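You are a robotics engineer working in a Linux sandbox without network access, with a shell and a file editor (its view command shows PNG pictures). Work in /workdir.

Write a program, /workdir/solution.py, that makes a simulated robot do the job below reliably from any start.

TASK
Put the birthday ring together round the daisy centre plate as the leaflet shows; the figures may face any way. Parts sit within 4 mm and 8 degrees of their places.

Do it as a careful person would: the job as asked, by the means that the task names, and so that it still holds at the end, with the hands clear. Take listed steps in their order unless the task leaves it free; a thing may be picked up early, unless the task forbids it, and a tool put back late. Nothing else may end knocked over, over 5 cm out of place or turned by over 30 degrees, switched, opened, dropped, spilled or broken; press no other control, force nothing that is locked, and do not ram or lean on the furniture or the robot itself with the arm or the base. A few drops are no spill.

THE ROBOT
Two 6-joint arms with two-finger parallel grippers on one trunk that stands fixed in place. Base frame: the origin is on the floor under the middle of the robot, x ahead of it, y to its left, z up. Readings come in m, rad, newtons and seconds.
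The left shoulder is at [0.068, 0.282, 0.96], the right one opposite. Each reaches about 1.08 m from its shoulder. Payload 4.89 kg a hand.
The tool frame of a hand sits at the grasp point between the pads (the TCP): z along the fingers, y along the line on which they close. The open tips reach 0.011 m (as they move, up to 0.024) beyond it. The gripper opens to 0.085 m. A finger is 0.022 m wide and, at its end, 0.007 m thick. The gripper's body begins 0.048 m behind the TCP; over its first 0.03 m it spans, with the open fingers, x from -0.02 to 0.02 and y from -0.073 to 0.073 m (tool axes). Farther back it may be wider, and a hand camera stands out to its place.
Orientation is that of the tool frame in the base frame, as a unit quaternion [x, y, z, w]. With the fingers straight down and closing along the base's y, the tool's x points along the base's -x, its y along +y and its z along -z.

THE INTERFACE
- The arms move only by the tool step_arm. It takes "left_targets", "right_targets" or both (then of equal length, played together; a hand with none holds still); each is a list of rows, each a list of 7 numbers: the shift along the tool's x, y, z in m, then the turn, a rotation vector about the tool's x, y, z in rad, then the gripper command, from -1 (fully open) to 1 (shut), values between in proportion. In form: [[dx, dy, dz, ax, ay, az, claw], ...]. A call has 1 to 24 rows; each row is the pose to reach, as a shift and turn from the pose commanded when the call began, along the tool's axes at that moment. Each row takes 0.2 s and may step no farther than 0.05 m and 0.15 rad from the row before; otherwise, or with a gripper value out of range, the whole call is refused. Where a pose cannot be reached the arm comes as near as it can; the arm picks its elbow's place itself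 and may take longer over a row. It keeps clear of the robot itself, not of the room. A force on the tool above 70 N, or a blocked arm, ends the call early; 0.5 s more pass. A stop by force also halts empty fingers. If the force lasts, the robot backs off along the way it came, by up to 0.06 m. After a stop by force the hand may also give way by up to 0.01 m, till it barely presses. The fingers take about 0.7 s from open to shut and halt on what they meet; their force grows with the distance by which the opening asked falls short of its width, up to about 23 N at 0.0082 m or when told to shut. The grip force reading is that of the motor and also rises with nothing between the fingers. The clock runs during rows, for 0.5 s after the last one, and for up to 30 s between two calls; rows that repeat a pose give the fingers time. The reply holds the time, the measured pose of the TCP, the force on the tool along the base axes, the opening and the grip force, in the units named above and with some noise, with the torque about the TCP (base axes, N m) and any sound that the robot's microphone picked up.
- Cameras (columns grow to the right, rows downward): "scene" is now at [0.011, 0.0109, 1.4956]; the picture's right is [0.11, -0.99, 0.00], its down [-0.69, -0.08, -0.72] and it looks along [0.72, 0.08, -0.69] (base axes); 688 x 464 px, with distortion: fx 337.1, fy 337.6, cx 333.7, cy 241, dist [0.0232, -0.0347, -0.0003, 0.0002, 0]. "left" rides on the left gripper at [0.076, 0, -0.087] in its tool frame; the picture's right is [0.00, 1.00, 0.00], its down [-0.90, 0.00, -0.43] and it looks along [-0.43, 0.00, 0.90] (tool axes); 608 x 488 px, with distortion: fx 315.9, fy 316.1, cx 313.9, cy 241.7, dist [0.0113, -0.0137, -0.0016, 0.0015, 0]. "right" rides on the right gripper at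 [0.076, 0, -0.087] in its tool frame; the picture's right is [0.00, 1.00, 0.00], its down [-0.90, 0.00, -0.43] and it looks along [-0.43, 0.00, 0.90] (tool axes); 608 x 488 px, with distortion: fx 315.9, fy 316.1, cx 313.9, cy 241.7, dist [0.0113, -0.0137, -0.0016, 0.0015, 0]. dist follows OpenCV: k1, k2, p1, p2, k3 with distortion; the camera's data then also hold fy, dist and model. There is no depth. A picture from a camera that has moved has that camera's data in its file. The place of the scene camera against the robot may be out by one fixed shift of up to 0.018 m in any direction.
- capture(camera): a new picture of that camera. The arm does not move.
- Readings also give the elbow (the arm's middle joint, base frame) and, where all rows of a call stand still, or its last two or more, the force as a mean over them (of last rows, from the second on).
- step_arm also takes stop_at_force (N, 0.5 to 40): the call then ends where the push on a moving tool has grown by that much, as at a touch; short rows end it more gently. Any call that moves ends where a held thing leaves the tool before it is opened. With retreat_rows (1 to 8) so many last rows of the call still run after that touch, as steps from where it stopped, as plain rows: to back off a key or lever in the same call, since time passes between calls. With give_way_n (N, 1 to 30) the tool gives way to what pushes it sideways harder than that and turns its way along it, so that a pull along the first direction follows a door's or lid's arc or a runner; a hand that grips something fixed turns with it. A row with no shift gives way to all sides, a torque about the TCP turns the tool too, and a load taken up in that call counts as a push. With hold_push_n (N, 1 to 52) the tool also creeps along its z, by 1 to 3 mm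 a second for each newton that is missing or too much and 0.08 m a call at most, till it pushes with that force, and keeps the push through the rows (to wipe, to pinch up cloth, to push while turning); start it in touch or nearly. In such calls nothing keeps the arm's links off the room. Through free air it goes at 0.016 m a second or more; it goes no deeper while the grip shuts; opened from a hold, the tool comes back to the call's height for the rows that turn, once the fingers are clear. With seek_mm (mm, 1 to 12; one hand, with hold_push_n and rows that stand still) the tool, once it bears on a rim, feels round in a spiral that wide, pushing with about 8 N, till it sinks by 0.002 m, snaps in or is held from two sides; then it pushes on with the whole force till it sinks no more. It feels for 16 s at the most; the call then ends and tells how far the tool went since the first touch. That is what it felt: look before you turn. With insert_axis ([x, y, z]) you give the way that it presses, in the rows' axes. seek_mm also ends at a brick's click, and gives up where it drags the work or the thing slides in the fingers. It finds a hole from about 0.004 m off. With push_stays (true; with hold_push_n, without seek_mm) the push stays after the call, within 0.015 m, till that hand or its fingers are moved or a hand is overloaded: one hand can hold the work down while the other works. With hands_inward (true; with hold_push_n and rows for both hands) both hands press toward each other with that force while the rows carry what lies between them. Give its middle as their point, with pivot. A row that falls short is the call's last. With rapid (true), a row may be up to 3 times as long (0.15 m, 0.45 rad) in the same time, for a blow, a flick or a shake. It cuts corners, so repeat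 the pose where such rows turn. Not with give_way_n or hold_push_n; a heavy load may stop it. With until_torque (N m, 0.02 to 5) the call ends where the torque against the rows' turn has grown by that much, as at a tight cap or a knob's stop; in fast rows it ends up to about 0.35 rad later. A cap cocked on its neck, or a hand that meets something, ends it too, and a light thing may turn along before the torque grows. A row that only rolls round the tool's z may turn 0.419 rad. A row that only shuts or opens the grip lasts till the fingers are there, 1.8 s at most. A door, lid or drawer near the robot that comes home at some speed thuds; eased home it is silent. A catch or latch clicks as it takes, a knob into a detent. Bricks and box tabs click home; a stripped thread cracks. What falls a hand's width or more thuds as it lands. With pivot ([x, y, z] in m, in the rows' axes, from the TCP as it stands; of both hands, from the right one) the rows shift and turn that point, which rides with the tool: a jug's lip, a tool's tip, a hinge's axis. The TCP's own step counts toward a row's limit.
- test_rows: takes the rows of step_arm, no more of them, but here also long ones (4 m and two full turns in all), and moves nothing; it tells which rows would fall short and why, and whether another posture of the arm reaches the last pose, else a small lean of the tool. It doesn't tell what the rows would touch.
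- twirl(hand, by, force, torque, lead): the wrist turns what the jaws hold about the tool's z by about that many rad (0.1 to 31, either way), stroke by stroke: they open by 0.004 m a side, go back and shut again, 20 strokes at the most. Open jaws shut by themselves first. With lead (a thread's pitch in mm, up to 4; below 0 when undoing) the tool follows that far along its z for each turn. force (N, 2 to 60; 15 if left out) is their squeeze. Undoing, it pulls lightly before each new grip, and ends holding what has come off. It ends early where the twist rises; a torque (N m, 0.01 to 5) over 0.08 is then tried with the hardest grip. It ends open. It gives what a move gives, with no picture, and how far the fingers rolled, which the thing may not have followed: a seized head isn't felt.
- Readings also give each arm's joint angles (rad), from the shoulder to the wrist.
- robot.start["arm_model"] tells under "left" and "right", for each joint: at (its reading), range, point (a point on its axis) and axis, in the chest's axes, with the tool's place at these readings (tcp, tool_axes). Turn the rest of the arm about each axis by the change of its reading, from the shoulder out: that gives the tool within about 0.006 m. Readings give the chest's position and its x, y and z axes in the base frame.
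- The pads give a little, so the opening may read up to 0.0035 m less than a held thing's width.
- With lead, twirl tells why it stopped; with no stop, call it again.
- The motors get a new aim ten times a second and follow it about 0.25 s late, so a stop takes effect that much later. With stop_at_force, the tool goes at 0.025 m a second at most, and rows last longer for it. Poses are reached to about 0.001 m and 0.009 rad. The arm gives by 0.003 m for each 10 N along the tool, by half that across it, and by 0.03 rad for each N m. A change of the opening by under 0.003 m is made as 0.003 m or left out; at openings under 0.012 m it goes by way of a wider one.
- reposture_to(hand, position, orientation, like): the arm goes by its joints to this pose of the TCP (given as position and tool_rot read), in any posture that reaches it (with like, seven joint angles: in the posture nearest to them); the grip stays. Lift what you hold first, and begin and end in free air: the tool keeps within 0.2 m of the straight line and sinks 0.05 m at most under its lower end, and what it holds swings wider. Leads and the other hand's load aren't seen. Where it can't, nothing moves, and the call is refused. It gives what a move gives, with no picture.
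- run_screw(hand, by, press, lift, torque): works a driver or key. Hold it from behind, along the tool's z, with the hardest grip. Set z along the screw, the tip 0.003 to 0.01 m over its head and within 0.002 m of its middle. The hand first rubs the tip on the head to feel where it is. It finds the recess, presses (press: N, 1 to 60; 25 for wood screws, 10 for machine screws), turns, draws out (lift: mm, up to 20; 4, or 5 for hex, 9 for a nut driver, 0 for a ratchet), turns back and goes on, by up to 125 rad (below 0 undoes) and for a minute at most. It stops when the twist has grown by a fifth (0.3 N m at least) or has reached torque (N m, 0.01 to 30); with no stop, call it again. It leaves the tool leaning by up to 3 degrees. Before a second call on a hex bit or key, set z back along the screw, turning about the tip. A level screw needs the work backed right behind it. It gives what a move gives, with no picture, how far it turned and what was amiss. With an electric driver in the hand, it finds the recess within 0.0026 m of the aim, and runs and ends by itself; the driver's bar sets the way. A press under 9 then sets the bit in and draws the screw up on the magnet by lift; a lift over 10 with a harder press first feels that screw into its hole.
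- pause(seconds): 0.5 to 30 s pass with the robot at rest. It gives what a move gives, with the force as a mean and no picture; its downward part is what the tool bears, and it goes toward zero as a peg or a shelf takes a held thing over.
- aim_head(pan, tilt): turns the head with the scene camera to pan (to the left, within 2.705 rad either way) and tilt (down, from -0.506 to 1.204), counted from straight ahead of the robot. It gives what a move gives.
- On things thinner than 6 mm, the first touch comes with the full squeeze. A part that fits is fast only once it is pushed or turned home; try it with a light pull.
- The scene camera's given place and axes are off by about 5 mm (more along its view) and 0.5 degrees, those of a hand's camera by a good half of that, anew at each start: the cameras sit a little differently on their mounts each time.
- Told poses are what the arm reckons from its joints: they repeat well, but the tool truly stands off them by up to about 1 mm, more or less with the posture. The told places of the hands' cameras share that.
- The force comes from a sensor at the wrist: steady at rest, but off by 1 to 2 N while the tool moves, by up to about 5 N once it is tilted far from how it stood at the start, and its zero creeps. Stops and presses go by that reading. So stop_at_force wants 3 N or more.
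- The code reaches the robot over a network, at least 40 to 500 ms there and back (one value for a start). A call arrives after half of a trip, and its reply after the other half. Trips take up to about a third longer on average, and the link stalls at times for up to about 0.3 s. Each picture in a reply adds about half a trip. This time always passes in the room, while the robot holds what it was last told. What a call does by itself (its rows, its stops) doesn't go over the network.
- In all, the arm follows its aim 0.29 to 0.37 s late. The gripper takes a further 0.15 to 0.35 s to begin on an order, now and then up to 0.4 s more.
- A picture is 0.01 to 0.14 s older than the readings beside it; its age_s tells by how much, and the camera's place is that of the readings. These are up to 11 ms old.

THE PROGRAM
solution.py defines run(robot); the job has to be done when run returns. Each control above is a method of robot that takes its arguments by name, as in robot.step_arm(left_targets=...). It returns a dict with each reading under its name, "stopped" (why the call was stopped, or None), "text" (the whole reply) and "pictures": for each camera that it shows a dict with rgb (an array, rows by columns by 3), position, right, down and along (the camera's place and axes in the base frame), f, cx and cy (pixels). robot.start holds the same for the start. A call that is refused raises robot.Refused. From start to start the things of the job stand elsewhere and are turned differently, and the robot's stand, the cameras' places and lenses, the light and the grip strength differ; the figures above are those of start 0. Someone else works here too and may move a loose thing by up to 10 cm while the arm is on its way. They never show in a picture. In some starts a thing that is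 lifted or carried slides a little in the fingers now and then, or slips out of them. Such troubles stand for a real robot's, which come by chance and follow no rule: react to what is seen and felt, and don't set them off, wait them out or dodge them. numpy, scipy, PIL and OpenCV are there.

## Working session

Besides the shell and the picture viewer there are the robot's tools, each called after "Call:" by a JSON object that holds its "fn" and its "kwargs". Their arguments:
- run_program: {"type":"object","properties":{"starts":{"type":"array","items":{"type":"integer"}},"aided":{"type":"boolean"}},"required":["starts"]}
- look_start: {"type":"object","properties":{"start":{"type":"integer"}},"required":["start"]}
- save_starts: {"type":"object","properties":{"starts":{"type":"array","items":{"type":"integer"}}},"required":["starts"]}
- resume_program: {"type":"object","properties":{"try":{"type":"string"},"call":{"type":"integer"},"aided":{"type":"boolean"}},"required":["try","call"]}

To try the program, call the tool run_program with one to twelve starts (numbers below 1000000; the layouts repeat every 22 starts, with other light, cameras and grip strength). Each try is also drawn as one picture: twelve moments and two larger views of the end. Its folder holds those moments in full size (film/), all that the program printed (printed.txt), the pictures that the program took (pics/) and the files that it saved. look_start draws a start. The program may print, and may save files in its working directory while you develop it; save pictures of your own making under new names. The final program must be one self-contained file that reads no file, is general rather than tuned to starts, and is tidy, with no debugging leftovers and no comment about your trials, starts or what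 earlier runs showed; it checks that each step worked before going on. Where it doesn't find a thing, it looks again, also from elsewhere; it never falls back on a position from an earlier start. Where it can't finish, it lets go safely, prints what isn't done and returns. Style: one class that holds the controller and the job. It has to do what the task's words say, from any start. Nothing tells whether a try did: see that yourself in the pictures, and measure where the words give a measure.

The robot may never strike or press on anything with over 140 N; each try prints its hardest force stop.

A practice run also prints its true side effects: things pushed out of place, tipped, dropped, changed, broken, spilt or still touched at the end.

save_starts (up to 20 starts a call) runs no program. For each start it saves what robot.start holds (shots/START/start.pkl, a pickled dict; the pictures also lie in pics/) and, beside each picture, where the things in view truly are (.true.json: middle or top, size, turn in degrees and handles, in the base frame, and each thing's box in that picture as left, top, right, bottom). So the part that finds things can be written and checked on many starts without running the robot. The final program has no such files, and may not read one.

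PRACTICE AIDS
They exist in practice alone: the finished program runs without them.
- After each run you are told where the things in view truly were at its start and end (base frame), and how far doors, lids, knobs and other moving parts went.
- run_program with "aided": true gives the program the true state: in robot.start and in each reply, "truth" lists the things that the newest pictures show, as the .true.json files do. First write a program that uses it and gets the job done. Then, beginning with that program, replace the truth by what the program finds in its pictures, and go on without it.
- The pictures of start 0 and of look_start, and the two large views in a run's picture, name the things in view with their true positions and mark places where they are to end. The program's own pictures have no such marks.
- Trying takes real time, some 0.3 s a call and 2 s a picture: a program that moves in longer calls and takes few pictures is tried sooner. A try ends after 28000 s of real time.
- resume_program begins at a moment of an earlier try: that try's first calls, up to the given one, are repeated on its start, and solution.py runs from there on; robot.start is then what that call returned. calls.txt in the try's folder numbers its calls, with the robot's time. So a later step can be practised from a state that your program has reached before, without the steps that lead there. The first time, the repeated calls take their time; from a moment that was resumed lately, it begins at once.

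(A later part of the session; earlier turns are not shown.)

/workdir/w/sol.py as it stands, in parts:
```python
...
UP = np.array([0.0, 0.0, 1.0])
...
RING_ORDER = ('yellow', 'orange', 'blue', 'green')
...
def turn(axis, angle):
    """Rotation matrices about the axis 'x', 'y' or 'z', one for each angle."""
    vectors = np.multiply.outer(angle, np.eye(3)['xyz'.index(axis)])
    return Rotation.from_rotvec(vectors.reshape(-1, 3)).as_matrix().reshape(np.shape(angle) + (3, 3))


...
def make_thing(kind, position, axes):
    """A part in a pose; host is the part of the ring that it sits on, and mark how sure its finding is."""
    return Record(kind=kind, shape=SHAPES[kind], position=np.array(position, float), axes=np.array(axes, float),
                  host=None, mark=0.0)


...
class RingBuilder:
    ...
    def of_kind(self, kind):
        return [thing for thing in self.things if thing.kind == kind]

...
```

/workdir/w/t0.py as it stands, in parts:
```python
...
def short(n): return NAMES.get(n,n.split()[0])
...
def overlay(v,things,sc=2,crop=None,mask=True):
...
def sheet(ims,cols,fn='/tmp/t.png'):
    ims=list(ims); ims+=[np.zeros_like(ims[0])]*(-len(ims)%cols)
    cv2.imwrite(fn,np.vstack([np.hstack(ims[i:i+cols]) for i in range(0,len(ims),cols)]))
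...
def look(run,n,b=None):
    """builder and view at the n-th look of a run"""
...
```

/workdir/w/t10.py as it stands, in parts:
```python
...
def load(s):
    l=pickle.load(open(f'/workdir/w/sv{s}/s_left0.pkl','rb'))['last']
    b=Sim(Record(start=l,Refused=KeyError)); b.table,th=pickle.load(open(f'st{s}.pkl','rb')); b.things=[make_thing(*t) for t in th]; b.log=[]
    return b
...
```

Call:
{"fn": "run_program", "kwargs": {"starts": [0,5,8,11], "aided": true}}

```text
start 0: the program ran to its end; ended at 1454 s after 599 calls; force stops 0; side effects: none; picture: runs/014_start0/film.png
truly, at the start (base frame, m): daisy centre plate middle [0.881, 0.132, 0.75], turned -176.0 degrees; green ring piece middle [0.85, 0.345, 0.75], turned 0.0 degrees; brass candle holder middle [0.624, -0.163, 0.752], turned 109.0 degrees; cream candle middle [0.808, -0.073, 0.779], turned -85.0 degrees; heart figure middle [0.729, -0.014, 0.764], turned 161.0 degrees; yellow ring piece middle [0.656, 0.367, 0.75], turned 1.0 degrees; brass candle holder middle [0.662, 0.187, 0.752], turned -7.0 degrees; cream candle middle [0.813, -0.126, 0.779], turned -85.0 degrees; daisy figure middle [0.883, -0.117, 0.767], turned -20.0 degrees; orange ring piece middle [0.977, 0.347, 0.75], turned -5.0 degrees; brass candle holder middle [0.757, 0.04, 0.752], turned -52.0 degrees; cream candle middle [0.818, -0.179, 0.779], turned -85.0 degrees; ladybird figure middle [0.916, -0.173, 0.77], turned 109.0 degrees; blue ring piece middle [0.759, 0.354, 0.75], turned 0.0 degrees; brass candle holder middle [0.924, -0.274, 0.752], turned 61.0 degrees; cream candle middle [0.822, -0.232, 0.779], turned -85.0 degrees
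truly, at the end (base frame, m): daisy centre plate middle [0.881, 0.132, 0.75], turned -176.0 degrees; green ring piece middle [0.801, 0.127, 0.75], turned -177.0 degrees; brass candle holder middle [0.851, 0.046, 0.759], turned 123.0 degrees; cream candle middle [0.968, 0.103, 0.787], turned -79.0 degrees; heart figure middle [0.8, 0.092, 0.771], turned 164.0 degrees; yellow ring piece middle [0.886, 0.051, 0.75], turned -87.0 degrees; brass candle holder middle [0.797, 0.161, 0.759], turned -38.0 degrees; cream candle middle [0.797, 0.161, 0.787], turned -67.0 degrees; daisy figure middle [0.92, 0.05, 0.774], turned 30.0 degrees; orange ring piece middle [0.962, 0.137, 0.75], turned 4.0 degrees; brass candle holder middle [0.967, 0.103, 0.759], turned -66.0 degrees; cream candle middle [0.912, 0.216, 0.787], turned -54.0 degrees; ladybird figure middle [0.962, 0.171, 0.777], turned -180.0 degrees; blue ring piece middle [0.877, 0.212, 0.75], turned 93.0 degrees; brass candle holder middle [0.911, 0.216, 0.759], turned 112.0 degrees; cream candle middle [0.851, 0.046, 0.787], turned -70.0 degrees
5   #65 confirm candle True 0.96/55 moved [-1.3  1.  -0. ] err [-2.1  1.2 -1.2  0. ]
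 667.9   feel -0.3 [ 0.5 -0. ]  [-0.3 -0.6  1.9]
 678.2   #66 load 0.5714285714285714 moved [-0.  0.  0.] [-0. -0.  0.] err [-2.2  0.1 -0.9  0. ] open 11.5
 678.2   #66 confirm holder True 0.89/90 moved [ 0.1 -0.1  0.1] err [ 0.5  0.2 -0.6 -0. ]
 684.4   feel 1.5 [-0.4 -0.1]  [-0.3  0.2  3.7]
 688.2   #67 confirm holder True 0.91/65 moved [1.2 0.3 0. ] err [ 0.7  0.5 -0.5 -0. ]
 688.2   #67 confirm candle True 0.98/47 moved [1.9 0.1 0. ] err [-0.1  0.3 -1.   0. ]
 688.2 MOVE candle right to holder cost 0.8 [ 822.1 -231.7] [851.7  46. ] [-0. 15.] [15. 15.]
 696.8   #68 confirm candle True 1.00/55 moved [ 1.  -0.4  0. ] err [ 1.1 -0.1 -0.7  0. ]
 702.2   feel 0.2 [ 0.1 -0. ]  [-0.5  0.5 -0.3]
 711.4   #69 load 0.7073170731707317 moved [ 0.1 -0.5  0.1] [-0.  -0.1  0.1] err [ 0.5  0.2 -0.8  0. ] open 12.0
 711.4   #69 confirm holder True 0.89/93 moved [-1.   0.2  0.1] err [-1.4 -0.9 -1.1 -0. ]
 717.7   feel 1.8 [0.8 0.1]  [-0.7  0.3  2.8]
 721.3   #70 confirm holder True 0.81/74 moved [-0.9 -0.2  0.1] err [-1.3 -0.  -1.  -0. ]
 721.3   #70 confirm candle True 0.91/47 moved [-1.  -0.4  0. ] err [-0.7 -0.2 -1.5  0. ]
 786.5 stock z 0.7393 unseen ['candle'] ra92 ye*86 or*77 bl*79 gr*75 pl94 ho*82 ho*92 ho*90 ho*90 fi*73 he*86 la*67 da*82 ca*88
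 869.3 stock z 0.7393 unseen ['candle'] ra95 ye*80 or*78 bl*77 gr*79 pl93 ho*73 ho*89 ho*79 ho*81 fi*72 he*83 la*78 da*80 ca*88
 950.1 stock z 0.7393 unseen ['candle'] ra93 ye*84 or*81 bl*81 gr*78 pl94 ho*73 ho*88 ho*82 ho*79 fi*75 he*82 la*71 da*79 ca*85 ca*85
Setback: not found: candle
1031.2 stock z 0.7393 unseen ['candle'] ra94 ye*84 or*80 bl*81 gr*78 pl92 ho*78 ho*88 ho*81 ho*93 fi*75 he*83 la*59 da*82 ca*80 ca*84
1112.2 stock z 0.7393 unseen ['ladybird', 'candle'] ra96 ye*82 or*79 bl*82 gr*79 pl92 ho*87 ho*89 ho*79 ho*80 fi*73 he*86 da*83 ca*78 ca*83
1192.5 stock z 0.7393 unseen ['candle'] ra93 ye*84 or*80 bl*80 gr*72 pl92 ho*85 ho*88 ho*78 ho*80 fi*75 he*84 la*67 da*82 ca*78 ca*87
Setback: not found: candle
1272.3 stock z 0.7393 unseen ['candle'] ra95 ye*80 or*82 bl*78 gr*80 pl94 ho*85 ho*87 ho*78 ho*79 fi*73 he*77 la*62 da*76 ca*86 ca*85
1355.3 stock z 0.7393 unseen ['candle'] ra94 ye*83 or*81 bl*80 gr*76 pl93 ho*79 ho*90 ho*80 ho*79 fi*70 he*81 la*66 da*75 ca*84
1434.3 stock z 0.7393 unseen ['candle'] ra93 ye*83 or*81 bl*82 gr*74 pl91 ho*75 ho*91 ho*79 ho*79 fi*73 he*79 la*58 da*84 ca*83
Setback: not found: candle
Not done: candle

start 5: the program ran to its end; ended at 1035 s after 526 calls; force stops 0; side effects: none; picture: runs/014_start5/film.png
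truly, at the start (base frame, m): daisy centre plate middle [0.894, 0.147, 0.75], turned 179.0 degrees; green ring piece middle [0.9, 0.345, 0.75], turned 0.0 degrees; brass candle holder middle [0.715, 0.13, 0.752], turned -89.0 degrees; cream candle middle [0.907, -0.066, 0.779], turned -90.0 degrees; heart figure middle [0.764, 0.007, 0.764], turned 40.0 degrees; yellow ring piece middle [0.723, 0.375, 0.75], turned 3.0 degrees; brass candle holder middle [0.71, -0.179, 0.752], turned -80.0 degrees; cream candle middle [0.907, -0.119, 0.779], turned -90.0 degrees; daisy figure middle [1.037, -0.041, 0.767], turned -59.0 degrees; orange ring piece middle [1.032, 0.335, 0.75], turned -4.0 degrees; brass candle holder middle [0.702, 0.08, 0.752], turned 8.0 degrees; cream candle middle [0.907, -0.172, 0.779], turned -90.0 degrees; ladybird figure middle [0.731, 0.217, 0.77], turned -27.0 degrees; blue ring piece middle [0.813, 0.368, 0.75], turned 179.0 degrees; brass candle holder middle [0.763, 0.067, 0.752], turned -56.0 degrees; cream candle middle [0.907, -0.225, 0.779], turned -90.0 degrees
truly, at the end (base frame, m): daisy centre plate middle [0.894, 0.147, 0.75], turned 179.0 degrees; green ring piece middle [0.896, 0.228, 0.75], turned 89.0 degrees; brass candle holder middle [0.859, 0.064, 0.759], turned -83.0 degrees; cream candle middle [0.931, 0.229, 0.787], turned -56.0 degrees; heart figure middle [0.861, 0.231, 0.771], turned 0.0 degrees; yellow ring piece middle [0.813, 0.148, 0.75], turned 179.0 degrees; brass candle holder middle [0.976, 0.111, 0.759], turned -80.0 degrees; cream candle middle [0.976, 0.111, 0.787], turned -76.0 degrees; daisy figure middle [0.81, 0.113, 0.774], turned -15.0 degrees; orange ring piece middle [0.894, 0.066, 0.75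], turned -90.0 degrees; brass candle holder middle [0.812, 0.182, 0.759], turned 23.0 degrees; cream candle middle [0.907, -0.172, 0.779], turned -90.0 degrees; ladybird figure middle [0.928, 0.063, 0.777], turned -15.0 degrees; blue ring piece middle [0.975, 0.146, 0.75], turned -1.0 degrees; brass candle holder middle [0.93, 0.229, 0.759], turned -41.0 degrees; cream candle middle [0.734, 0.133, 0.746], turned -85.0 degrees
24 confirm blue True 0.93/125 moved [-0.4 -0.2  0.1] err [-1.1 -1.4  0.4 -0.9]
 934.6   #124 confirm fir True 0.72/102 moved [-0.2  0.   0.1] 
 934.6 MOVE candle left to holder cost 1.7 [751.6  43.1] [976.  110.8] [-16.1  22. ] [-15.  22.]
 939.0   #125 confirm candle True 0.89/73 moved [ 0.3  0.5 -0. ] err [ 0.9 -0.3 -0.4  0. ]
 943.5   feel 0.4 [0.1 0.2]  [-0.4  0.1 -0.2]
 951.7   #126 load 0.9069767441860465 moved [-0.2  0.1 -0.1] [ 0.  0. -0.] err [ 1.1 -0.6  0.2  0. ] open 12.2
 951.7   #126 confirm holder True 0.81/88 moved [ 0.3 -0.1 -0.1] err [-0.6 -0.3  1.5  0. ]
 956.9   feel 0.3 [-0.1  0. ]  [ 0.4  0.6 -0.5]
 960.1   #127 confirm holder True 0.87/71 moved [-0.7  0.3 -0. ] err [-0.3  0.   1.5  0. ]
 960.1   #127 confirm candle True 0.96/47 moved [ 1.3 -0.1  0.1] err [ 1.6 -0.5  1.1  0. ]
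 960.1 MOVE candle left to holder cost 2.0 [907.3 -66.2] [929.9 229.1] [-34.1  22. ] [-0. 22.]
 963.6   #128 confirm candle True 0.95/55 moved [-1.4  0.5 -0. ] err [-1.1  0.2 -0.4  0. ]
 968.0   feel -0.6 [-0.3  0.6]  [ 0.   0.7 -0.9]
 976.2   #129 load 0.5581395348837209 moved [-0.  -0.1 -0. ] [-0.  0.  0.] err [-1.1 -1.1 -0.2  0. ] open 11.8
 976.2   #129 confirm holder True 0.82/90 moved [-0.  -0.1 -0. ] err [-0.1 -1.1  1.2  0. ]
 981.4   feel 0.3 [-0.4 -0. ]  [ 0.3 -0.1  1. ]
 984.6   #130 confirm holder True 0.98/65 moved [0.6 0.1 0. ] err [0.5 0.  1.2 0. ]
 984.6   #130 confirm candle True 0.96/47 moved [ 0.4  0.2 -0. ] err [-1.  -0.   0.7  0. ]
 984.6 MOVE candle right to holder cost 1.6 [ 907.5 -225.2] [811.7 181.4] [ 3.8 22. ] [30. 22.]
 992.5   #131 confirm candle True 0.95/57 moved [ 2.5 -0.1  0. ] err [ 3.  -0.3  0.8  0. ]
 996.9   feel 0.0 [ 0.6 -0.1]  [0.  0.3 1.3]
1006.2   #132 load 0.6136363636363636 moved [ 0.1 -0.2  0.1] [-0. -0.  0.] err [3.4 1.  0.5 0. ] open 12.2
1006.2   #132 confirm holder True 0.82/90 moved [-0.8 -1.  -0. ] err [-1.  -1.6  1.3  0. ]
1009.8   feel 20.2 [-0.4  0.1] stop [0.8 0.1 2.5]
1014.6   #133 load 0.6976744186046512 moved [-0.  -0.4 -0. ] [-0.   0.   0.1] err [3.3 0.6 0.  0. ] open 12.2
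1014.6   #133 confirm holder True 0.78/89 moved [ 0.2 -0.1  0. ] err [-0.9 -1.7  1.3  0. ]
1018.3   feel 20.4 [-0.   0.2] stop [-0.5  0.9  2.2]
1023.0   #134 load 0.5227272727272727 moved [0.1 0.2 0. ] [-0. -0.  0.] err [3.  0.3 0.2 0. ] open 12.2
1023.0   #134 confirm holder True 0.80/89 moved [0.1 0.2 0. ] err [-0.8 -1.5  1.3  0. ]
1026.6   feel 20.2 [-0.4  0.1] stop [-0.3  0.3  1.4]
Setback: the candle does not go in
Not done: candle

start 8: the program ran to its end; ended at 1150 s after 459 calls; force stops 0; side effects: none; picture: runs/014_start8/film.png
truly, at the start (base frame, m): daisy centre plate middle [0.932, 0.182, 0.75], turned 178.0 degrees; green ring piece middle [0.86, 0.375, 0.75], turned -6.0 degrees; brass candle holder middle [0.716, -0.255, 0.752], turned 79.0 degrees; cream candle middle [0.879, 0.026, 0.779], turned -83.0 degrees; heart figure middle [0.738, 0.167, 0.764], turned -77.0 degrees; yellow ring piece middle [0.671, 0.284, 0.75], turned 4.0 degrees; brass candle holder middle [0.656, 0.089, 0.752], turned -109.0 degrees; cream candle middle [0.886, -0.027, 0.779], turned -83.0 degrees; daisy figure middle [0.771, -0.283, 0.767], turned -81.0 degrees; orange ring piece middle [1.003, 0.382, 0.75], turned 15.0 degrees; brass candle holder middle [0.694, -0.143, 0.752], turned 67.0 degrees; cream candle middle [0.893, -0.08, 0.779], turned -83.0 degrees; ladybird figure middle [0.683, -0.076, 0.77], turned -172.0 degrees; blue ring piece middle [0.764, 0.345, 0.75], turned 0.0 degrees; brass candle holder middle [0.912, -0.226, 0.752], turned 7.0 degrees; cream candle middle [0.899, -0.132, 0.779], turned -83.0 degrees
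truly, at the end (base frame, m): daisy centre plate middle [0.895, 0.184, 0.75], turned 178.0 degrees; green ring piece middle [0.815, 0.187, 0.75], turned 177.0 degrees; brass candle holder middle [0.716, -0.255, 0.752], turned 79.0 degrees; cream candle middle [0.879, 0.026, 0.779], turned -83.0 degrees; heart figure middle [0.738, 0.167, 0.764], turned -77.0 degrees; yellow ring piece middle [0.892, 0.103, 0.75], turned -92.0 degrees; brass candle holder middle [0.656, 0.089, 0.752], turned -109.0 degrees; cream candle middle [0.886, -0.027, 0.779], turned -83.0 degrees; daisy figure middle [0.771, -0.283, 0.767], turned -81.0 degrees; orange ring piece middle [0.949, 0.36, 0.75], turned 23.0 degrees; brass candle holder middle [0.694, -0.143, 0.752], turned 67.0 degrees; cream candle middle [0.893, -0.08, 0.779], turned -83.0 degrees; ladybird figure middle [0.683, -0.076, 0.77], turned -172.0 degrees; blue ring piece middle [0.899, 0.264, 0.75], turned 88.0 degrees; brass candle holder middle [0.912, -0.226, 0.752], turned 7.0 degrees; cream candle middle [0.899, -0.132, 0.779], turned -83.0 degrees
  0.3 -0.1]
 176.1   feel -0.4 [ 0.  -0.2]  [-0.8  1.6  0.9]
 180.7   feel 0.6 [0.1 0.1]  [-0.5  1.9  0.9]
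 182.2   feel -0.5 [-0.2 -0.1]  [-0.7  1.8  0.7]
 237.6 stock z 0.7404 unseen ['yellow'] ra87 or96 bl94 gr*89 pl88 ho88 ho87 ho86 ho79 fi72 he90 la84 da80 ca89 ca86 ca85 ca83
 313.9 stock z 0.7404 unseen ['yellow'] ra88 or96 bl95 gr*84 pl89 ho90 ho89 ho87 ho80 fi76 he89 la87 da81 ca90 ca90 ca85 ca83
 389.5 stock z 0.7404 unseen ['yellow', 'daisy'] ra88 or97 bl96 gr*86 pl86 ho90 ho89 ho87 ho76 fi77 he87 la86 ca92 ca88 ca84 ca81
Setback: not found: yellow, daisy
 465.7 stock z 0.7404 unseen ['yellow'] ra90 or95 bl95 gr*88 pl88 ho88 ho87 ho86 ho84 fi76 he87 la86 da79 ca89 ca87 ca86 ca86
 540.6 stock z 0.7404 unseen ['yellow'] ra92 or96 bl94 gr*87 pl88 ho90 ho89 ho88 ho88 fi76 he87 la84 da80 ca87 ca87 ca86 ca77
 615.1 stock z 0.7404 unseen [] ra88 ye*70 or95 bl95 gr*84 pl92 ho89 ho88 ho87 ho82 fi77 he87 la84 da77 ca88 ca84 ca83 ca76
 615.1 MOVE blue left to plate cost 0.9 [773.1 344.9] [898.6 273.3] [-90.2  -8. ] [-2.4 -8. ]
 641.9   #101 confirm blue True 0.88/160 moved [ 0.2 -0.2 -0. ] err [-0.3 -0.3  0.4 -0. ]
 645.8   feel 0.2 [-0.   0.1]  [0.6 0.2 0.4]
 655.9   #102 load 0.8686868686868687 moved [0.  0.4 0.3] [-0.  -0.1  0.1] err [ 0.4 -0.7  0.4 -0.4] open 50.8
 655.9   #102 confirm plate True 0.95/154 moved [ 0.5 -0.1 -0.4] err [ 0.4  0.3 -0.3 -0.5]
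 661.9   feel 1.9 [0.5 0.1] stop [ 0.2 -0.4  2.1]
 665.1   #103 confirm plate True 0.95/182 moved [ 0.4  0.5 -0.3] err [ 0.8 -0.2 -0.6 -0.5]
 665.1   #103 confirm blue True 0.94/154 moved [0.2 0.3 0.2] err [ 0.5  0.1 -0.2 -0.4]
Setback: there is no way to reach the orange
 750.5 stock z 0.7404 unseen ['yellow'] ra90 or96 bl*93 gr*86 pl89 ho90 ho89 ho88 ho87 fi83 he90 la85 da77 ca90 ca86 ca83 ca82
 827.3 stock z 0.7404 unseen ['yellow'] ra90 or95 bl*92 gr*89 pl89 ho90 ho89 ho89 ho87 fi76 he89 la87 da82 ca88 ca87 ca85 ca80
 900.2 stock z 0.7404 unseen ['yellow'] ra88 or94 bl*94 gr*91 pl89 ho90 ho89 ho88 ho81 fi76 he89 la84 da81 ca86 ca84 ca83 ca81
Setback: not found: yellow
 975.3 stock z 0.7404 unseen ['yellow'] ra89 or94 bl*92 gr*87 pl89 ho89 ho88 ho87 ho87 fi80 he88 la86 da81 ca89 ca87 ca81 ca79
1050.3 stock z 0.7404 unseen ['yellow', 'daisy'] ra92 or96 bl*94 gr*90 pl87 ho89 ho87 ho86 ho77 fi76 he87 la86 ca89 ca86 ca83 ca82
1127.8 stock z 0.7404 unseen ['yellow', 'daisy'] ra87 or96 bl*91 gr*87 pl88 ho89 ho89 ho88 ho87 fi72 he85 la83 ca87 ca87 ca84 ca78
Setback: not found: yellow, daisy
Not done: yellow

start 11: the program ran to its end; ended at 1049 s after 410 calls; force stops 0; side effects: none; picture: runs/014_start11/film.png
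truly, at the start (base frame, m): daisy centre plate middle [0.843, 0.124, 0.75], turned 90.0 degrees; green ring piece middle [0.864, 0.309, 0.75], turned 3.0 degrees; brass candle holder middle [0.943, -0.209, 0.752], turned -67.0 degrees; cream candle middle [0.857, -0.016, 0.779], turned -90.0 degrees; heart figure middle [0.726, 0.177, 0.764], turned -168.0 degrees; yellow ring piece middle [0.663, 0.398, 0.75], turned 3.0 degrees; brass candle holder middle [0.783, 0.288, 0.752], turned -173.0 degrees; cream candle middle [0.857, -0.069, 0.779], turned -90.0 degrees; daisy figure middle [0.683, -0.127, 0.767], turned -66.0 degrees; orange ring piece middle [0.963, 0.368, 0.75], turned 2.0 degrees; brass candle holder middle [0.65, -0.003, 0.752], turned -35.0 degrees; cream candle middle [0.857, -0.122, 0.779], turned -90.0 degrees; ladybird figure middle [0.973, 0.058, 0.77], turned -165.0 degrees; blue ring piece middle [0.768, 0.406, 0.75], turned -5.0 degrees; brass candle holder middle [0.916, -0.154, 0.752], turned -93.0 degrees; cream candle middle [0.857, -0.175, 0.779], turned -90.0 degrees
truly, at the end (base frame, m): 
93 or95 bl96 gr95 pl84 ho87 ho86 ho82 ho81 fi88 he80 la86 da82 ca85 ca85 ca84 ca78
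 595.1 stock z 0.7398 unseen ['yellow'] ra91 or95 bl92 gr96 pl89 ho87 ho84 ho84 ho72 fi87 he87 la87 da79 ca86 ca82 ca81 ca80
 676.6 stock z 0.7398 unseen ['yellow'] ra91 or95 bl96 gr95 pl79 ho88 ho85 ho84 ho82 fi84 he82 la84 da84 ca90 ca84 ca82 ca77
 676.6 MOVE green left to table cost 0.6 [875.9 310.4] [680. 268.] [-84.1  -8. ] [30. -8.]
 704.4   #102 confirm green True 0.92/157 moved [ 0.1 -0.1 -0.1] err [-0.4 -0.7 -0.3 -0.2]
 708.9   feel -0.3 [-0.3 -0.1]  [ 0.6 -0.2  0. ]
 720.2   #103 load 0.9072164948453608 moved [0.3 0.  0.3] [-0.  -0.1  0.1] err [ 0.5 -0.8 -0.5 -0.1] open 50.8
 725.0   feel 1.5 [-0.3 -0.3] stop [ 0.  -0.4  0.3]
 728.5   #104 confirm green True 0.93/155 moved [-0.   0.5 -0.3] err [ 0.6 -0.1 -0.5 -0.1]
 728.5 MOVE plate left to table cost 0.0 [842.1 135. ] [842.1 175. ] [-0.  0.] [-0.  0.]
 735.0   #105 confirm plate True 0.85/390 moved [ 0.6  0.1 -0.1] err [ 0.7  0.  -0.5 -0.1]
 739.6   feel 0.3 [-0.   0.1]  [ 1.2  0.  -0.3]
 744.7   feel -0.4 [0. 0.]  [ 0.4 -0.7 -0.4]
 748.2   #106 confirm plate True 0.86/391 moved [-0.4 -0.1 -0.4] err [-0.  -0.2 -0.6 -0.1]
 748.2 MOVE green left to plate cost 0.2 [679.8 268.1] [752.  174.9] [29.9  0. ] [89.9  0. ]
 755.5   #107 confirm green True 0.93/162 moved [ 0.2  0.1 -0.5] err [ 0.7  0.  -1.  -0.2]
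 760.3   feel 0.3 [0.7 0.4]  [ 0.  -0.3 -1.2]
Setback: the green slipped out of the fingers
 824.7 stock z 0.7398 unseen ['yellow', 'daisy'] ra87 or97 bl94 gr90 pl87 ho87 ho84 ho84 ho83 fi88 he84 la90 ca86 ca84 ca84 ca77
 909.8 stock z 0.7398 unseen ['yellow'] ra92 or93 bl92 gr91 pl87 ho89 ho85 ho85 ho84 fi85 he78 la86 da82 ca87 ca82 ca80 ca78
 990.5 stock z 0.7398 unseen ['yellow'] ra92 or94 bl95 gr90 pl89 ho87 ho84 ho83 ho82 fi86 he78 la87 da82 ca84 ca81 ca81 ca81
 990.5 MOVE plate left to table cost 0.0 [841.7 174.8] [841.7 214.8] [-0.  0.] [-0.  0.]
1017.6   #147 confirm plate True 0.86/391 moved [ 0.4  0.2 -0.1] err [ 0.  -0.  -0.6 -0.1]
1022.2   feel 0.1 [-0.3 -0.2]  [ 0.3 -0.1 -1. ]
1027.5   feel -0.8 [ 0.  -0.1]  [ 0.7 -1.  -0.9]
1031.0   #148 confirm plate True 0.85/391 moved [-0.4 -0.5 -0.3] err [ 0.1 -0.6 -0.5 -0.4]
1031.0 MOVE holder left to table cost 0.1 [782.9 287.6] [744.  52.] [0.2 0. ] [15.  0.]
1037.8   #149 confirm holder True 0.94/93 moved [0.2 0.1 0.1] err [ 0.1 -0.3  0.8  0. ]
1042.2   feel 0.8 [-0.1 -1. ]  [ 1.  -0.7 -1.6]
Setback: the holder slipped out of the fingers
Not done: yellow, green
```

```bash
cd /workdir; grep -E "stock|Setback|False|MOVE" runs/014_start5/printed.txt | cut -c1-150; echo; head -20 runs/014_start11/printed.txt | cut -c1-150; echo; grep -E "Setback|False" runs/014_start0/printed.txt; head -24 runs/014_start8/printed.txt | cut -c1-150
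```

```text
  53.0 stock z 0.7401 unseen [] ra93 ye93 or96 bl93 gr95 pl91 ho87 ho85 ho84 ho72 fi78 he79 la81 da75 ca81 ca71 ca69 ca68
  53.0 MOVE yellow left to plate cost 2.1 [732.8 374.4] [803.8 147.8] [62.6  8. ] [-121.    8.]
 105.5 MOVE green left to plate cost 1.1 [909. 344.] [895.1 235.4] [-106.   -0.] [-16.9   0. ]
Setback: the green slipped out of the fingers
 170.6 stock z 0.7401 unseen [] ra83 ye*91 or96 bl93 gr95 pl92 ho86 ho80 ho80 ho79 fi81 he82 la80 da76 ca79 ca74 ca70 ca67
 170.6 MOVE green left to plate cost 0.8 [902.  333.3] [895.4 236.1] [-69.7   0. ] [-1.  0.]
 218.0 MOVE orange left to table cost 5.3 [1041.1  333.3] [971.3 338.1] [11.1 35. ] [11.1 35. ]
 288.1 stock z 0.7401 unseen [] ra90 ye*86 or96 bl93 gr*91 pl92 ho85 ho84 ho78 ho73 fi82 he80 la82 da77 ca75 ca74 ca74 ca67
 288.1 MOVE blue left to plate cost 4.7 [804.1 367.3] [983.9 144.4] [119.3  15. ] [-61.2  15. ]
 352.1 MOVE orange left to table cost 4.1 [982.1 331.6] [784. 324.] [64.6 22. ] [ 0. 22.]
 383.3 MOVE orange left to plate cost 0.3 [784.9 324.1] [891.9  55.4] [30.1  8. ] [-1.3  8. ]
Setback: the orange slipped out of the fingers
 446.8 stock z 0.7401 unseen [] ra85 ye*93 or93 bl*94 gr*88 pl91 ho85 ho80 ho80 ho78 fi82 he83 la78 da73 ca81 ca77 ca74 ca72
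 446.8 MOVE orange left to plate cost 0.3 [777.2 331.9] [891.9  56. ] [32.8  8. ] [-1.4  8. ]
 492.4 MOVE holder left to blue cost 1.7 [ 710.8 -179.5] [978.  109.8] [-33.2  22. ] [-30.  22.]
 520.0 MOVE holder left to green cost 0.2 [763.1  66. ] [930.5 228.5] [-15.2   8. ] [0. 8.]
 545.5 MOVE holder left to yellow cost 0.1 [702.   79.6] [811.5 181.9] [-61.2   0. ] [-45.   0.]
 571.8 MOVE holder left to orange cost 0.0 [714.8 129.9] [858.3  63.8] [-16.4   0. ] [-15.   0.]
Setback: the holder does not go in
 692.8 stock z 0.7401 unseen [] ra89 ye*86 or*93 bl*90 gr*80 pl94 ho*75 ho*89 ho*89 ho76 fi70 he83 la80 da77 ca75 ca75 ca74 ca69
 692.8 MOVE holder left to orange cost 0.1 [737.1  59.9] [860.5  63.2] [-15.1   0. ] [-15.   0.]
 736.6 MOVE heart left to green cost 0.1 [764.9   6.3] [861.7 229.7] [40.2  0. ] [-0.  0.]
 762.6 MOVE candle right to table cost 0.2 [ 907.3 -119.4] [752.  44.] [15.2  8. ] [30.  8.]
 798.2 MOVE daisy right to table cost 5.7 [1037.2  -41.7] [712. -84.] [30.5 41. ] [60. 41.]
 825.7 MOVE daisy left to yellow cost 0.0 [715.1 -84.7] [810.5 112.7] [-29.7   0. ] [-15.   0.]
 854.9 MOVE ladybird left to orange cost 0.8 [730.5 216.2] [929.2  62.5] [-27.  15.] [-15.  15.]
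 877.4 MOVE fir right to table cost 3.5 [ 840.8 -292.6] [712. -44.] [1. 0.] [15.  0.]
 906.6 MOVE fir left to blue cost 1.0 [712.5 -44.5] [978.8 178.6] [-29.6  15. ] [-15.  15.]
 934.6 MOVE candle left to holder cost 1.7 [751.6  43.1] [976.  110.8] [-16.1  22. ] [-15.  22.]
 960.1 MOVE candle left to holder cost 2.0 [907.3 -66.2] [929.9 229.1] [-34.1  22. ] [-0. 22.]
 984.6 MOVE candle right to holder cost 1.6 [ 907.5 -225.2] [811.7 181.4] [ 3.8 22. ] [30. 22.]
Setback: the candle does not go in

  63.0 stock z 0.7398 unseen [] ra91 ye92 or94 bl93 gr95 pl89 ho89 ho86 ho85 ho85 fi86 he88 la85 da80 ca92 ca88 ca81 ca79
  63.0 MOVE plate left to table cost 0.1 [842.9 123.6] [842.9 135.6] [-0.2  0. ] [-0.2  0. ]
  91.9   #14 confirm plate True 0.86/386 moved [ 0.5  0.  -0. ] err [ 0.4 -0.4 -0.7 -0.2]
  96.5   feel 0.3 [ 0.3 -0.3]  [ 0.1  0.3 -0.9]
 100.2   feel -0.4 [-0.6 -0.3]  [-0.3 -0.3 -0.5]
 103.7   #15 confirm plate True 0.85/386 moved [ 0.2 -0.4 -0.3] err [ 0.3 -0.1 -0.5 -0.2]
 103.7 MOVE yellow left to plate cost 2.5 [672.7 398.5] [842.   44.9] [63.1 15. ] [-30.2  15. ]
 112.3   #16 confirm yellow True 0.95/156 moved [-0.1  0.1 -0.2] err [ 0.1  0.  -0.3  0.2]
 116.7   feel 0.5 [ 0.3 -0.3]  [0.7 0.1 0.2]
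 127.5   #17 load 0.7244897959183674 moved [-0.4 -0.7 -0.3] [-0. -0. -0.] err [ 0.3  0.3 -0.4  0.8] open 50.8
 127.5   #17 confirm plate True 0.89/359 moved [0.3 0.1 0.1] err [ 0.6 -0.  -0.4 -0.2]
 133.9   feel 2.0 [0.2 0. ]  [0.3 0.9 1.7]
 137.8   #18 confirm plate True 0.86/347 moved [ 0.2 -0.2  0.3] err [ 0.8 -0.2 -0.2 -0. ]
 137.8   #18 confirm yellow True 0.99/149 moved [-0.2 -0.7  0.2] err [ 0.5 -0.2 -0.2  0.2]
 137.8 MOVE heart left to table cost 0.0 [726.3 177.2] [680.  60.] [12.  0.] [-15.   0.]
 144.9   #19 confirm heart True 0.91/91 moved [ 0.6 -0.1 -0. ] err [0.8 0.  0.4 0.1]
 150.1   feel 0.7 [-0.1 -0.8]  [-0.6  0.   0.3]
 158.1   #20 load 0.9411764705882353 moved [-0.2  0.  -0.2] [ 0.   0.1 -0. ] err [ 0.5 -0.3 -0.8  0.2] open 8.1
 162.9   feel 1.9 [-0.2  0.1]  [-0.1  0.   4.5]
 167.0   #21 confirm heart True 0.93/91 moved [ 0.  -0.1 -0. ] err [ 1.2 -1.2 -0.2  0. ]

Setback: not found: candle
Setback: not found: candle
Setback: not found: candle
  56.6 stock z 0.7404 unseen [] ra89 ye93 or96 bl96 gr94 pl91 ho89 ho88 ho88 ho87 fi84 he87 la84 da77 ca89 ca89 ca87 ca86
  56.6 MOVE plate left to table cost 0.2 [931.4 182.8] [895.4 182.8] [-2.  8.] [-2.  8.]
  83.6   #14 confirm plate True 0.86/417 moved [ 0.3  0.1 -0.3] err [-0.3  0.8 -0.3  0.1]
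  87.5   feel 0.4 [ 0.3 -0.5]  [-0.2  0.9  0.2]
  92.5   feel 0.2 [-0.   0.3]  [-0.5  0.8  0.1]
  95.6   #15 confirm plate True 0.82/419 moved [-0.7  0.3 -0.6] err [-0.2  0.3 -0.2 -0.3]
  95.6 MOVE yellow left to plate cost 1.5 [680.1 285. ] [891.2  93.4] [110.2   8. ] [13.7  8. ]
 104.8   #16 confirm yellow True 0.95/177 moved [-0.1 -0.3 -0.1] err [-0.5 -0.   0.3  0.2]
 108.7   feel -0.1 [ 0.3 -0.2]  [ 0.3 -0.6  1. ]
 119.0   #17 load 0.9014084507042254 moved [ 0.3 -0.1  0.2] [0.  0.  0.4] err [0.3 1.  0.6 0.2] open 50.5
 119.0   #17 confirm plate True 0.81/232 moved [0.1 0.5 0.3] err [-0.1  0.9  0.1 -0.7]
 124.8   feel 1.8 [0.4 0.1]  [-0.6  1.1  4.3]
 128.8   #18 confirm plate True 0.83/277 moved [0.4 0.2 0.2] err [ 0.2  0.1  0.2 -0.5]
 128.8   #18 confirm yellow True 0.96/177 moved [ 0.4 -0.   0. ] err [-0.2  0.4  0.1 -0.6]
 128.8 MOVE green left to plate cost 0.7 [869.7 374.7] [805.3 188.1] [83.9  8. ] [-92.5   8. ]
 135.7   #19 confirm green True 0.90/194 moved [-0.1  0.1 -0.3] err [ 0.1  0.8  0.1 -0. ]
 139.7   feel 0.2 [-0.1 -0.5]  [ 0.   0.1 -0.1]
 153.3   #20 load 0.825503355704698 moved [ 0.2 -0.3 -0. ] [ 0. -0.  0.] err [ 0.5 -0.5  0.4  0.4] open 50.8
 153.3   #20 confirm plate True 0.84/238 moved [ 0.1 -0.8 -0.2] err [ 0.3 -0.6 -0.  -0.5]
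 159.5   feel 1.6 [ 0.3 -0.5] stop [ 0.4 -0.1  0.5]
 162.7   #21 confirm plate True 0.88/274 moved [ 0.2 -0.3  0.1] err [ 0.5  0.   0.1 -0.4]
 162.7   #21 confirm green True 0.91/183 moved [-0.2  0.9  0.4] err [-0.   1.   0.4 -0.1]
 162.7 MOVE orange left to table cost 3.8 [1011.7  384.9] [944.  366.9] [29.9 29. ] [29.9 29. ]
 172.1   #22 confirm orange True 0.88/153 moved [-0.3  0.2 -0. ] err [-0.9  0.6  0.3 -0.1]
```

View /workdir/runs/014_start11/film.png

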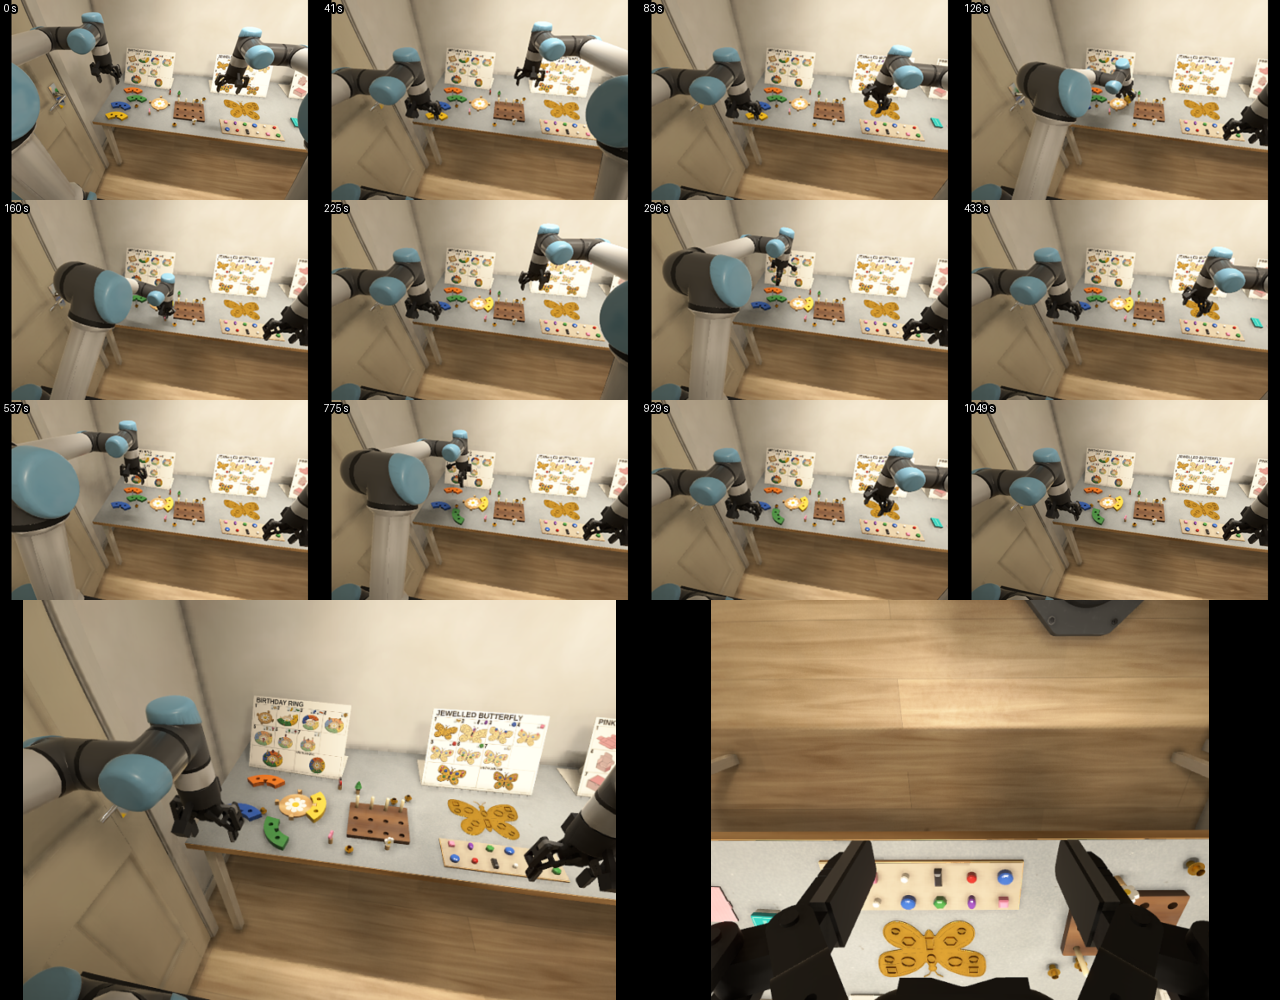

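```bash
cd /workdir; awk '$1>571 && $1<740' runs/014_start5/printed.txt | cut -c1-150; sed -n 21,28p runs/014_start11/printed.txt | cut -c1-150; grep -B4 -A1 slipped runs/014_start5/printed.txt | cut -c1-130; awk '$2>168 && $2<200' runs/014_start11/calls.txt;  awk '$2>1036' runs/014_start11/calls.txt; echo; awk '$2>105 && $2<130' runs/014_start5/calls.txt; ls runs/014_start5 | grep -v look; cd w; python - <<'E'
from t0 import *
for r,n in (('014_start5',0),):
    for f in sorted(glob.glob('/workdir/runs/014_start5/look*.pkl')):
        d=pickle.load(open(f,'rb'))
        if d['load']:
            k=d['things'][d['load']['thing']]
            ts=[t for t in d['reading']['truth'] if short(t['name'])==k[0]]
            if ts:
                t=min(ts,key=lambda t:np.linalg.norm(t['centre']-k[1])); print(f[-7:-4],k[0],t['tilt'],end='; ')
E
```

```text
 571.8   #79 confirm yellow True 0.98/110 moved [0.1 0.3 0. ] err [ 0.4 -0.3 -0.1 -0.4]
 571.8   #79 confirm holder True 0.67/93 moved [-0.1  0.   0.1] err [-0.2 -1.2  0.  -0. ]
 571.8 MOVE holder left to orange cost 0.0 [714.8 129.9] [858.3  63.8] [-16.4   0. ] [-15.   0.]
 577.2   #80 confirm holder True 0.91/92 moved [-0.1  0.1  0.1] err [-0.2 -0.   0.8  0. ]
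 580.8   feel 0.2 [-0.6  0. ]  [-0.2  0.2 -0.5]
 588.0   #81 load 0.3333333333333333 moved [0.2 0.  0.1] [ 0.  -0.1  0. ] err [-0.4 -1.2  3.3  0. ] open 14.4
 588.0   #81 confirm orange True 0.94/69 moved [ 0.1 -0.1  0.1] err [-0.2 -0.7 -0.1  0.4]
 592.4   feel 5.2 [0.2 0. ] stop [0.  0.4 0.6]
 597.3   #82 load 0.6285714285714286 moved [ 0.4 -0.1  0.3] [-0.  -0.1 -0. ] err [-0.8 -1.1  2.9  0. ] open 14.4
 597.3   #82 confirm orange True 0.94/70 moved [0.5 0.1 0. ] err [ 0.3 -0.6 -0.   0.3]
 601.8   feel 4.9 [ 0.4 -0.4] stop [0. 1. 0.]
 606.6   #83 load 0.7941176470588235 moved [0.3 0.  0.2] [ 0.  -0.1 -0. ] err [-1.7 -0.5  3.3  0. ] open 14.4
 606.6   #83 confirm orange True 0.93/69 moved [1.1 0.2 0. ] err [ 0.3 -0.4  0.   0.1]
 610.0   feel 16.1 [ 0.1 -0.1] stop [-0.1  0.6 -1.3]
 615.5   #84 load 0.4117647058823529 moved [-0.  0.  0.] [ 0.  0. -0.] err [-1.5 -0.9  2.8  0. ] open 14.4
 619.1   feel 4.7 [-0.6  0.2] stop [-0.2 -0.1  0.6]
 623.9   #85 load 0.4722222222222222 moved [-0.   0.   0.1] [ 0.  0. -0.] err [-1.4 -0.5  3.5  0. ] open 14.4
 627.7   feel 4.5 [0.1 0.2] stop [0.5 0.9 0. ]
 632.5   #86 load 0.4722222222222222 moved [-0.   0.   0.1] [0. 0. 0.] err [-1.3 -0.5  3.1  0. ] open 14.4
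 636.1   feel 4.5 [-0.2  0.1] stop [-0.4 -0.3  0. ]
 639.3   #87 confirm holder True 0.93/92 moved [1.2 0.2 0.2] err [-0.1 -0.5  0.3  0. ]
 692.8 stock z 0.7401 unseen [] ra89 ye*86 or*93 bl*90 gr*80 pl94 ho*75 ho*89 ho*89 ho76 fi70 he83 la80 da77 ca75 ca75 ca74 ca69
 692.8 MOVE holder left to orange cost 0.1 [737.1  59.9] [860.5  63.2] [-15.1   0. ] [-15.   0.]
 718.0   #101 confirm holder True 0.90/92 moved [-0.1  0.3  0.2] err [-0.1 -0.8  0.3  0. ]
 721.4   feel 0.2 [0.6 0.2]  [-0.1  0.6  0.1]
 728.8   #102 load 0.7631578947368421 moved [ 0.  -0.1 -0. ] [-0. -0. -0.] err [-0.3 -1.4  0.   0. ] open 14.8
 728.8   #102 confirm orange True 0.96/74 moved [-0.1 -0.1  0.1] err [-0.1 -0.6 -0.2  0.2]
 733.4   feel 1.8 [-0.1  0.1]  [-0.5  0.1  3.1]
 736.6   #103 confirm orange True 0.94/87 moved [-0.   0.3 -0. ] err [-0.2 -0.4 -0.2  0.2]
 736.6   #103 confirm holder True 0.80/92 moved [0.1 0.1 0.2] err [ 0.4 -0.4 -0.   0. ]
 736.6 MOVE heart left to green cost 0.1 [764.9   6.3] [861.7 229.7] [40.2  0. ] [-0.  0.]
 167.0 MOVE green left to plate cost 0.3 [873.3 308.7] [752.8 134.8] [93.  0.] [-90.  -0.]
 175.8   #22 confirm green True 0.93/167 moved [-0.   0.3 -0. ] err [-0.3 -0.4 -0.2 -0.2]
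 180.4   feel -0.7 [-0.3 -0.1]  [-0.2  0.6 -1.3]
Setback: the green slipped out of the fingers
 246.6 stock z 0.7398 unseen ['yellow'] ra90 or94 bl95 gr94 pl85 ho91 ho88 ho85 ho84 fi85 he81 la86 da80 ca88 ca85 ca84 ca74
 330.3 stock z 0.7398 unseen ['yellow'] ra90 or95 bl93 gr94 pl84 ho88 ho86 ho85 ho74 fi87 he83 la83 da82 ca85 ca85 ca80 ca79
 413.3 stock z 0.7398 unseen ['yellow', 'daisy'] ra90 or95 bl96 gr95 pl88 ho89 ho86 ho85 ho84 fi86 he83 la86 ca92 ca83 ca82 ca77
 413.3 MOVE green left to table cost 0.2 [873.1 310. ] [680. 268.] [-84.1   0. ] [30.  0.]
 105.5   #16 confirm yellow True 0.99/150 moved [-1.  -0.3 -0.2] err [-0.3 -1.3 -0.6 -0.3]
 105.5 MOVE green left to plate cost 1.1 [909. 344.] [895.1 235.4] [-106.   -0.] [-16.9   0. ]
 110.7   #17 confirm green True 0.82/171 moved [ 0.3 -0.1  0.1] err [-0.2 -1.1  0.1 -0.1]
 114.3   feel -0.3 [ 0.2 -0.1]  [ 0.4  0.3 -0.4]
Setback: the green slipped out of the fingers
 170.6 stock z 0.7401 unseen [] ra83 ye*91 or96 bl93 gr95 pl92 ho86 ho80 ho80 ho79 fi81 he82 la80 da76 ca79 ca74 ca70 ca67
--
 383.3   #53 confirm orange True 0.97/157 moved [ 0.2  0.2 -0.4] err [ 0.2 -0.7 -0.4  0.1]
 383.3 MOVE orange left to plate cost 0.3 [784.9 324.1] [891.9  55.4] [30.1  8. ] [-1.3  8. ]
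 388.6   #54 confirm orange True 0.98/193 moved [-0.4 -0.   0.2] err [-0.2 -0.7 -0.2  0.1]
 392.2   feel 0.3 [ 0.  -0.5]  [0.3 0.4 0.1]
Setback: the orange slipped out of the fingers
 446.8 stock z 0.7401 unseen [] ra85 ye*93 or93 bl*94 gr*88 pl91 ho85 ho80 ho80 ho78 fi82 he83 la78 da73 ca81 ca77 ca74 ca72
74 169.5 s step_arm
75 174.1 s step_arm
76 175.8 s step_arm
77 176.2 s capture
78 178.1 s step_arm
79 180.4 s step_arm
80 183.3 s step_arm
81 185.1 s step_arm
82 189.5 s step_arm
83 190.0 s capture
84 192.5 s step_arm
85 193.0 s capture
86 197.5 s step_arm
87 197.9 s capture
403 1036.2 s step_arm
404 1037.8 s step_arm
405 1038.2 s capture
406 1040.1 s step_arm
407 1042.2 s step_arm
408 1044.0 s step_arm
409 1045.8 s step_arm
410 1049.0 s step_arm

46 105.5 s step_arm
47 105.6 s capture
48 107.3 s step_arm
49 109.3 s step_arm
50 110.7 s step_arm
51 110.8 s capture
52 112.3 s step_arm
53 114.3 s step_arm
54 116.9 s step_arm
55 118.5 s step_arm
56 122.8 s step_arm
57 122.9 s capture
58 125.0 s step_arm
59 125.2 s capture
60 129.3 s step_arm
61 129.4 s capture
calls.txt
film
film.png
pics
printed.txt
solution.py
015 yellow 0; 032 green 0; 049 blue 0; 052 orange 0; 069 orange 1; 072 holder 1; 075 holder 0; 078 holder 1; 081 holder 0; 082 holder 1; 083 holder 0; 084 holder 1; 085 holder 1; 086 holder 1; 102 holder 1; 105 heart 1; 108 candle 0; 111 daisy 4; 114 daisy 0; 117 ladybird 0; 126 candle 0; 129 candle 0; 132 candle 1; 133 candle 0; 134 candle 0; 
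```

```bash
cd /workdir/w; cat >> t0.py <<'E'
def true_thing(v,t,b):
    ts=[o for o in v.truth if short(o['name'])==t.kind]
    o=min(ts,key=lambda o:np.linalg.norm(o['centre']-t.position)); c=np.array(o['centre']); y=np.radians(o['yaw'])
    if t.kind in RING_ORDER: c[:2]+=0.0095*np.array([np.cos(y),np.sin(y)])
    c[2]=o['foot_top_z'][0]
    r=make_thing(t.kind,c,turn('z',y)); r.tilt=o['tilt']; return r
def target(b,v,kind):
    return min(b.of_kind(kind),key=lambda t:np.linalg.norm((t.position-v.tool_position)[:2]))
E
grep "candle" ../runs/014_start0/printed.txt | grep -E "confirm|load" | cut -c1-120
cat > t14.py <<'E'
from t0 import *
ims=[]
for r,ns in (('014_start0',(59,62,65,68,66,69)),('014_start5',(107,125,128,131,126,132))):
  for n in ns:
    b,v=look(r,n); c=target(b,v,'candle'); t=true_thing(v,c,b)
    ims.append(overlay(v,[t]+b.of_kind('rack'),2,(t.position+.035*UP,80),False))
sheet(ims,4)
E
python t14.py
```

```text
 603.4   #59 confirm candle True 0.96/55 moved [-0.2  0.4  0. ] err [-0.5  0.2 -0.7  0. ]
 628.5   #61 confirm candle True 0.98/47 moved [ 1.1 -0.3  0.1] err [ 0.2 -0.4 -1.2  0. ]
 633.3   #62 confirm candle True 0.96/55 moved [0.2 0.3 0.1] err [-0.3  0.3 -0.6  0. ]
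 658.2   #64 confirm candle True 0.96/47 moved [ 0.5 -0.2  0. ] err [-0.2  0.  -0.9  0. ]
 662.5   #65 confirm candle True 0.96/55 moved [-1.3  1.  -0. ] err [-2.1  1.2 -1.2  0. ]
 688.2   #67 confirm candle True 0.98/47 moved [1.9 0.1 0. ] err [-0.1  0.3 -1.   0. ]
 696.8   #68 confirm candle True 1.00/55 moved [ 1.  -0.4  0. ] err [ 1.1 -0.1 -0.7  0. ]
 721.3   #70 confirm candle True 0.91/47 moved [-1.  -0.4  0. ] err [-0.7 -0.2 -1.5  0. ]
```

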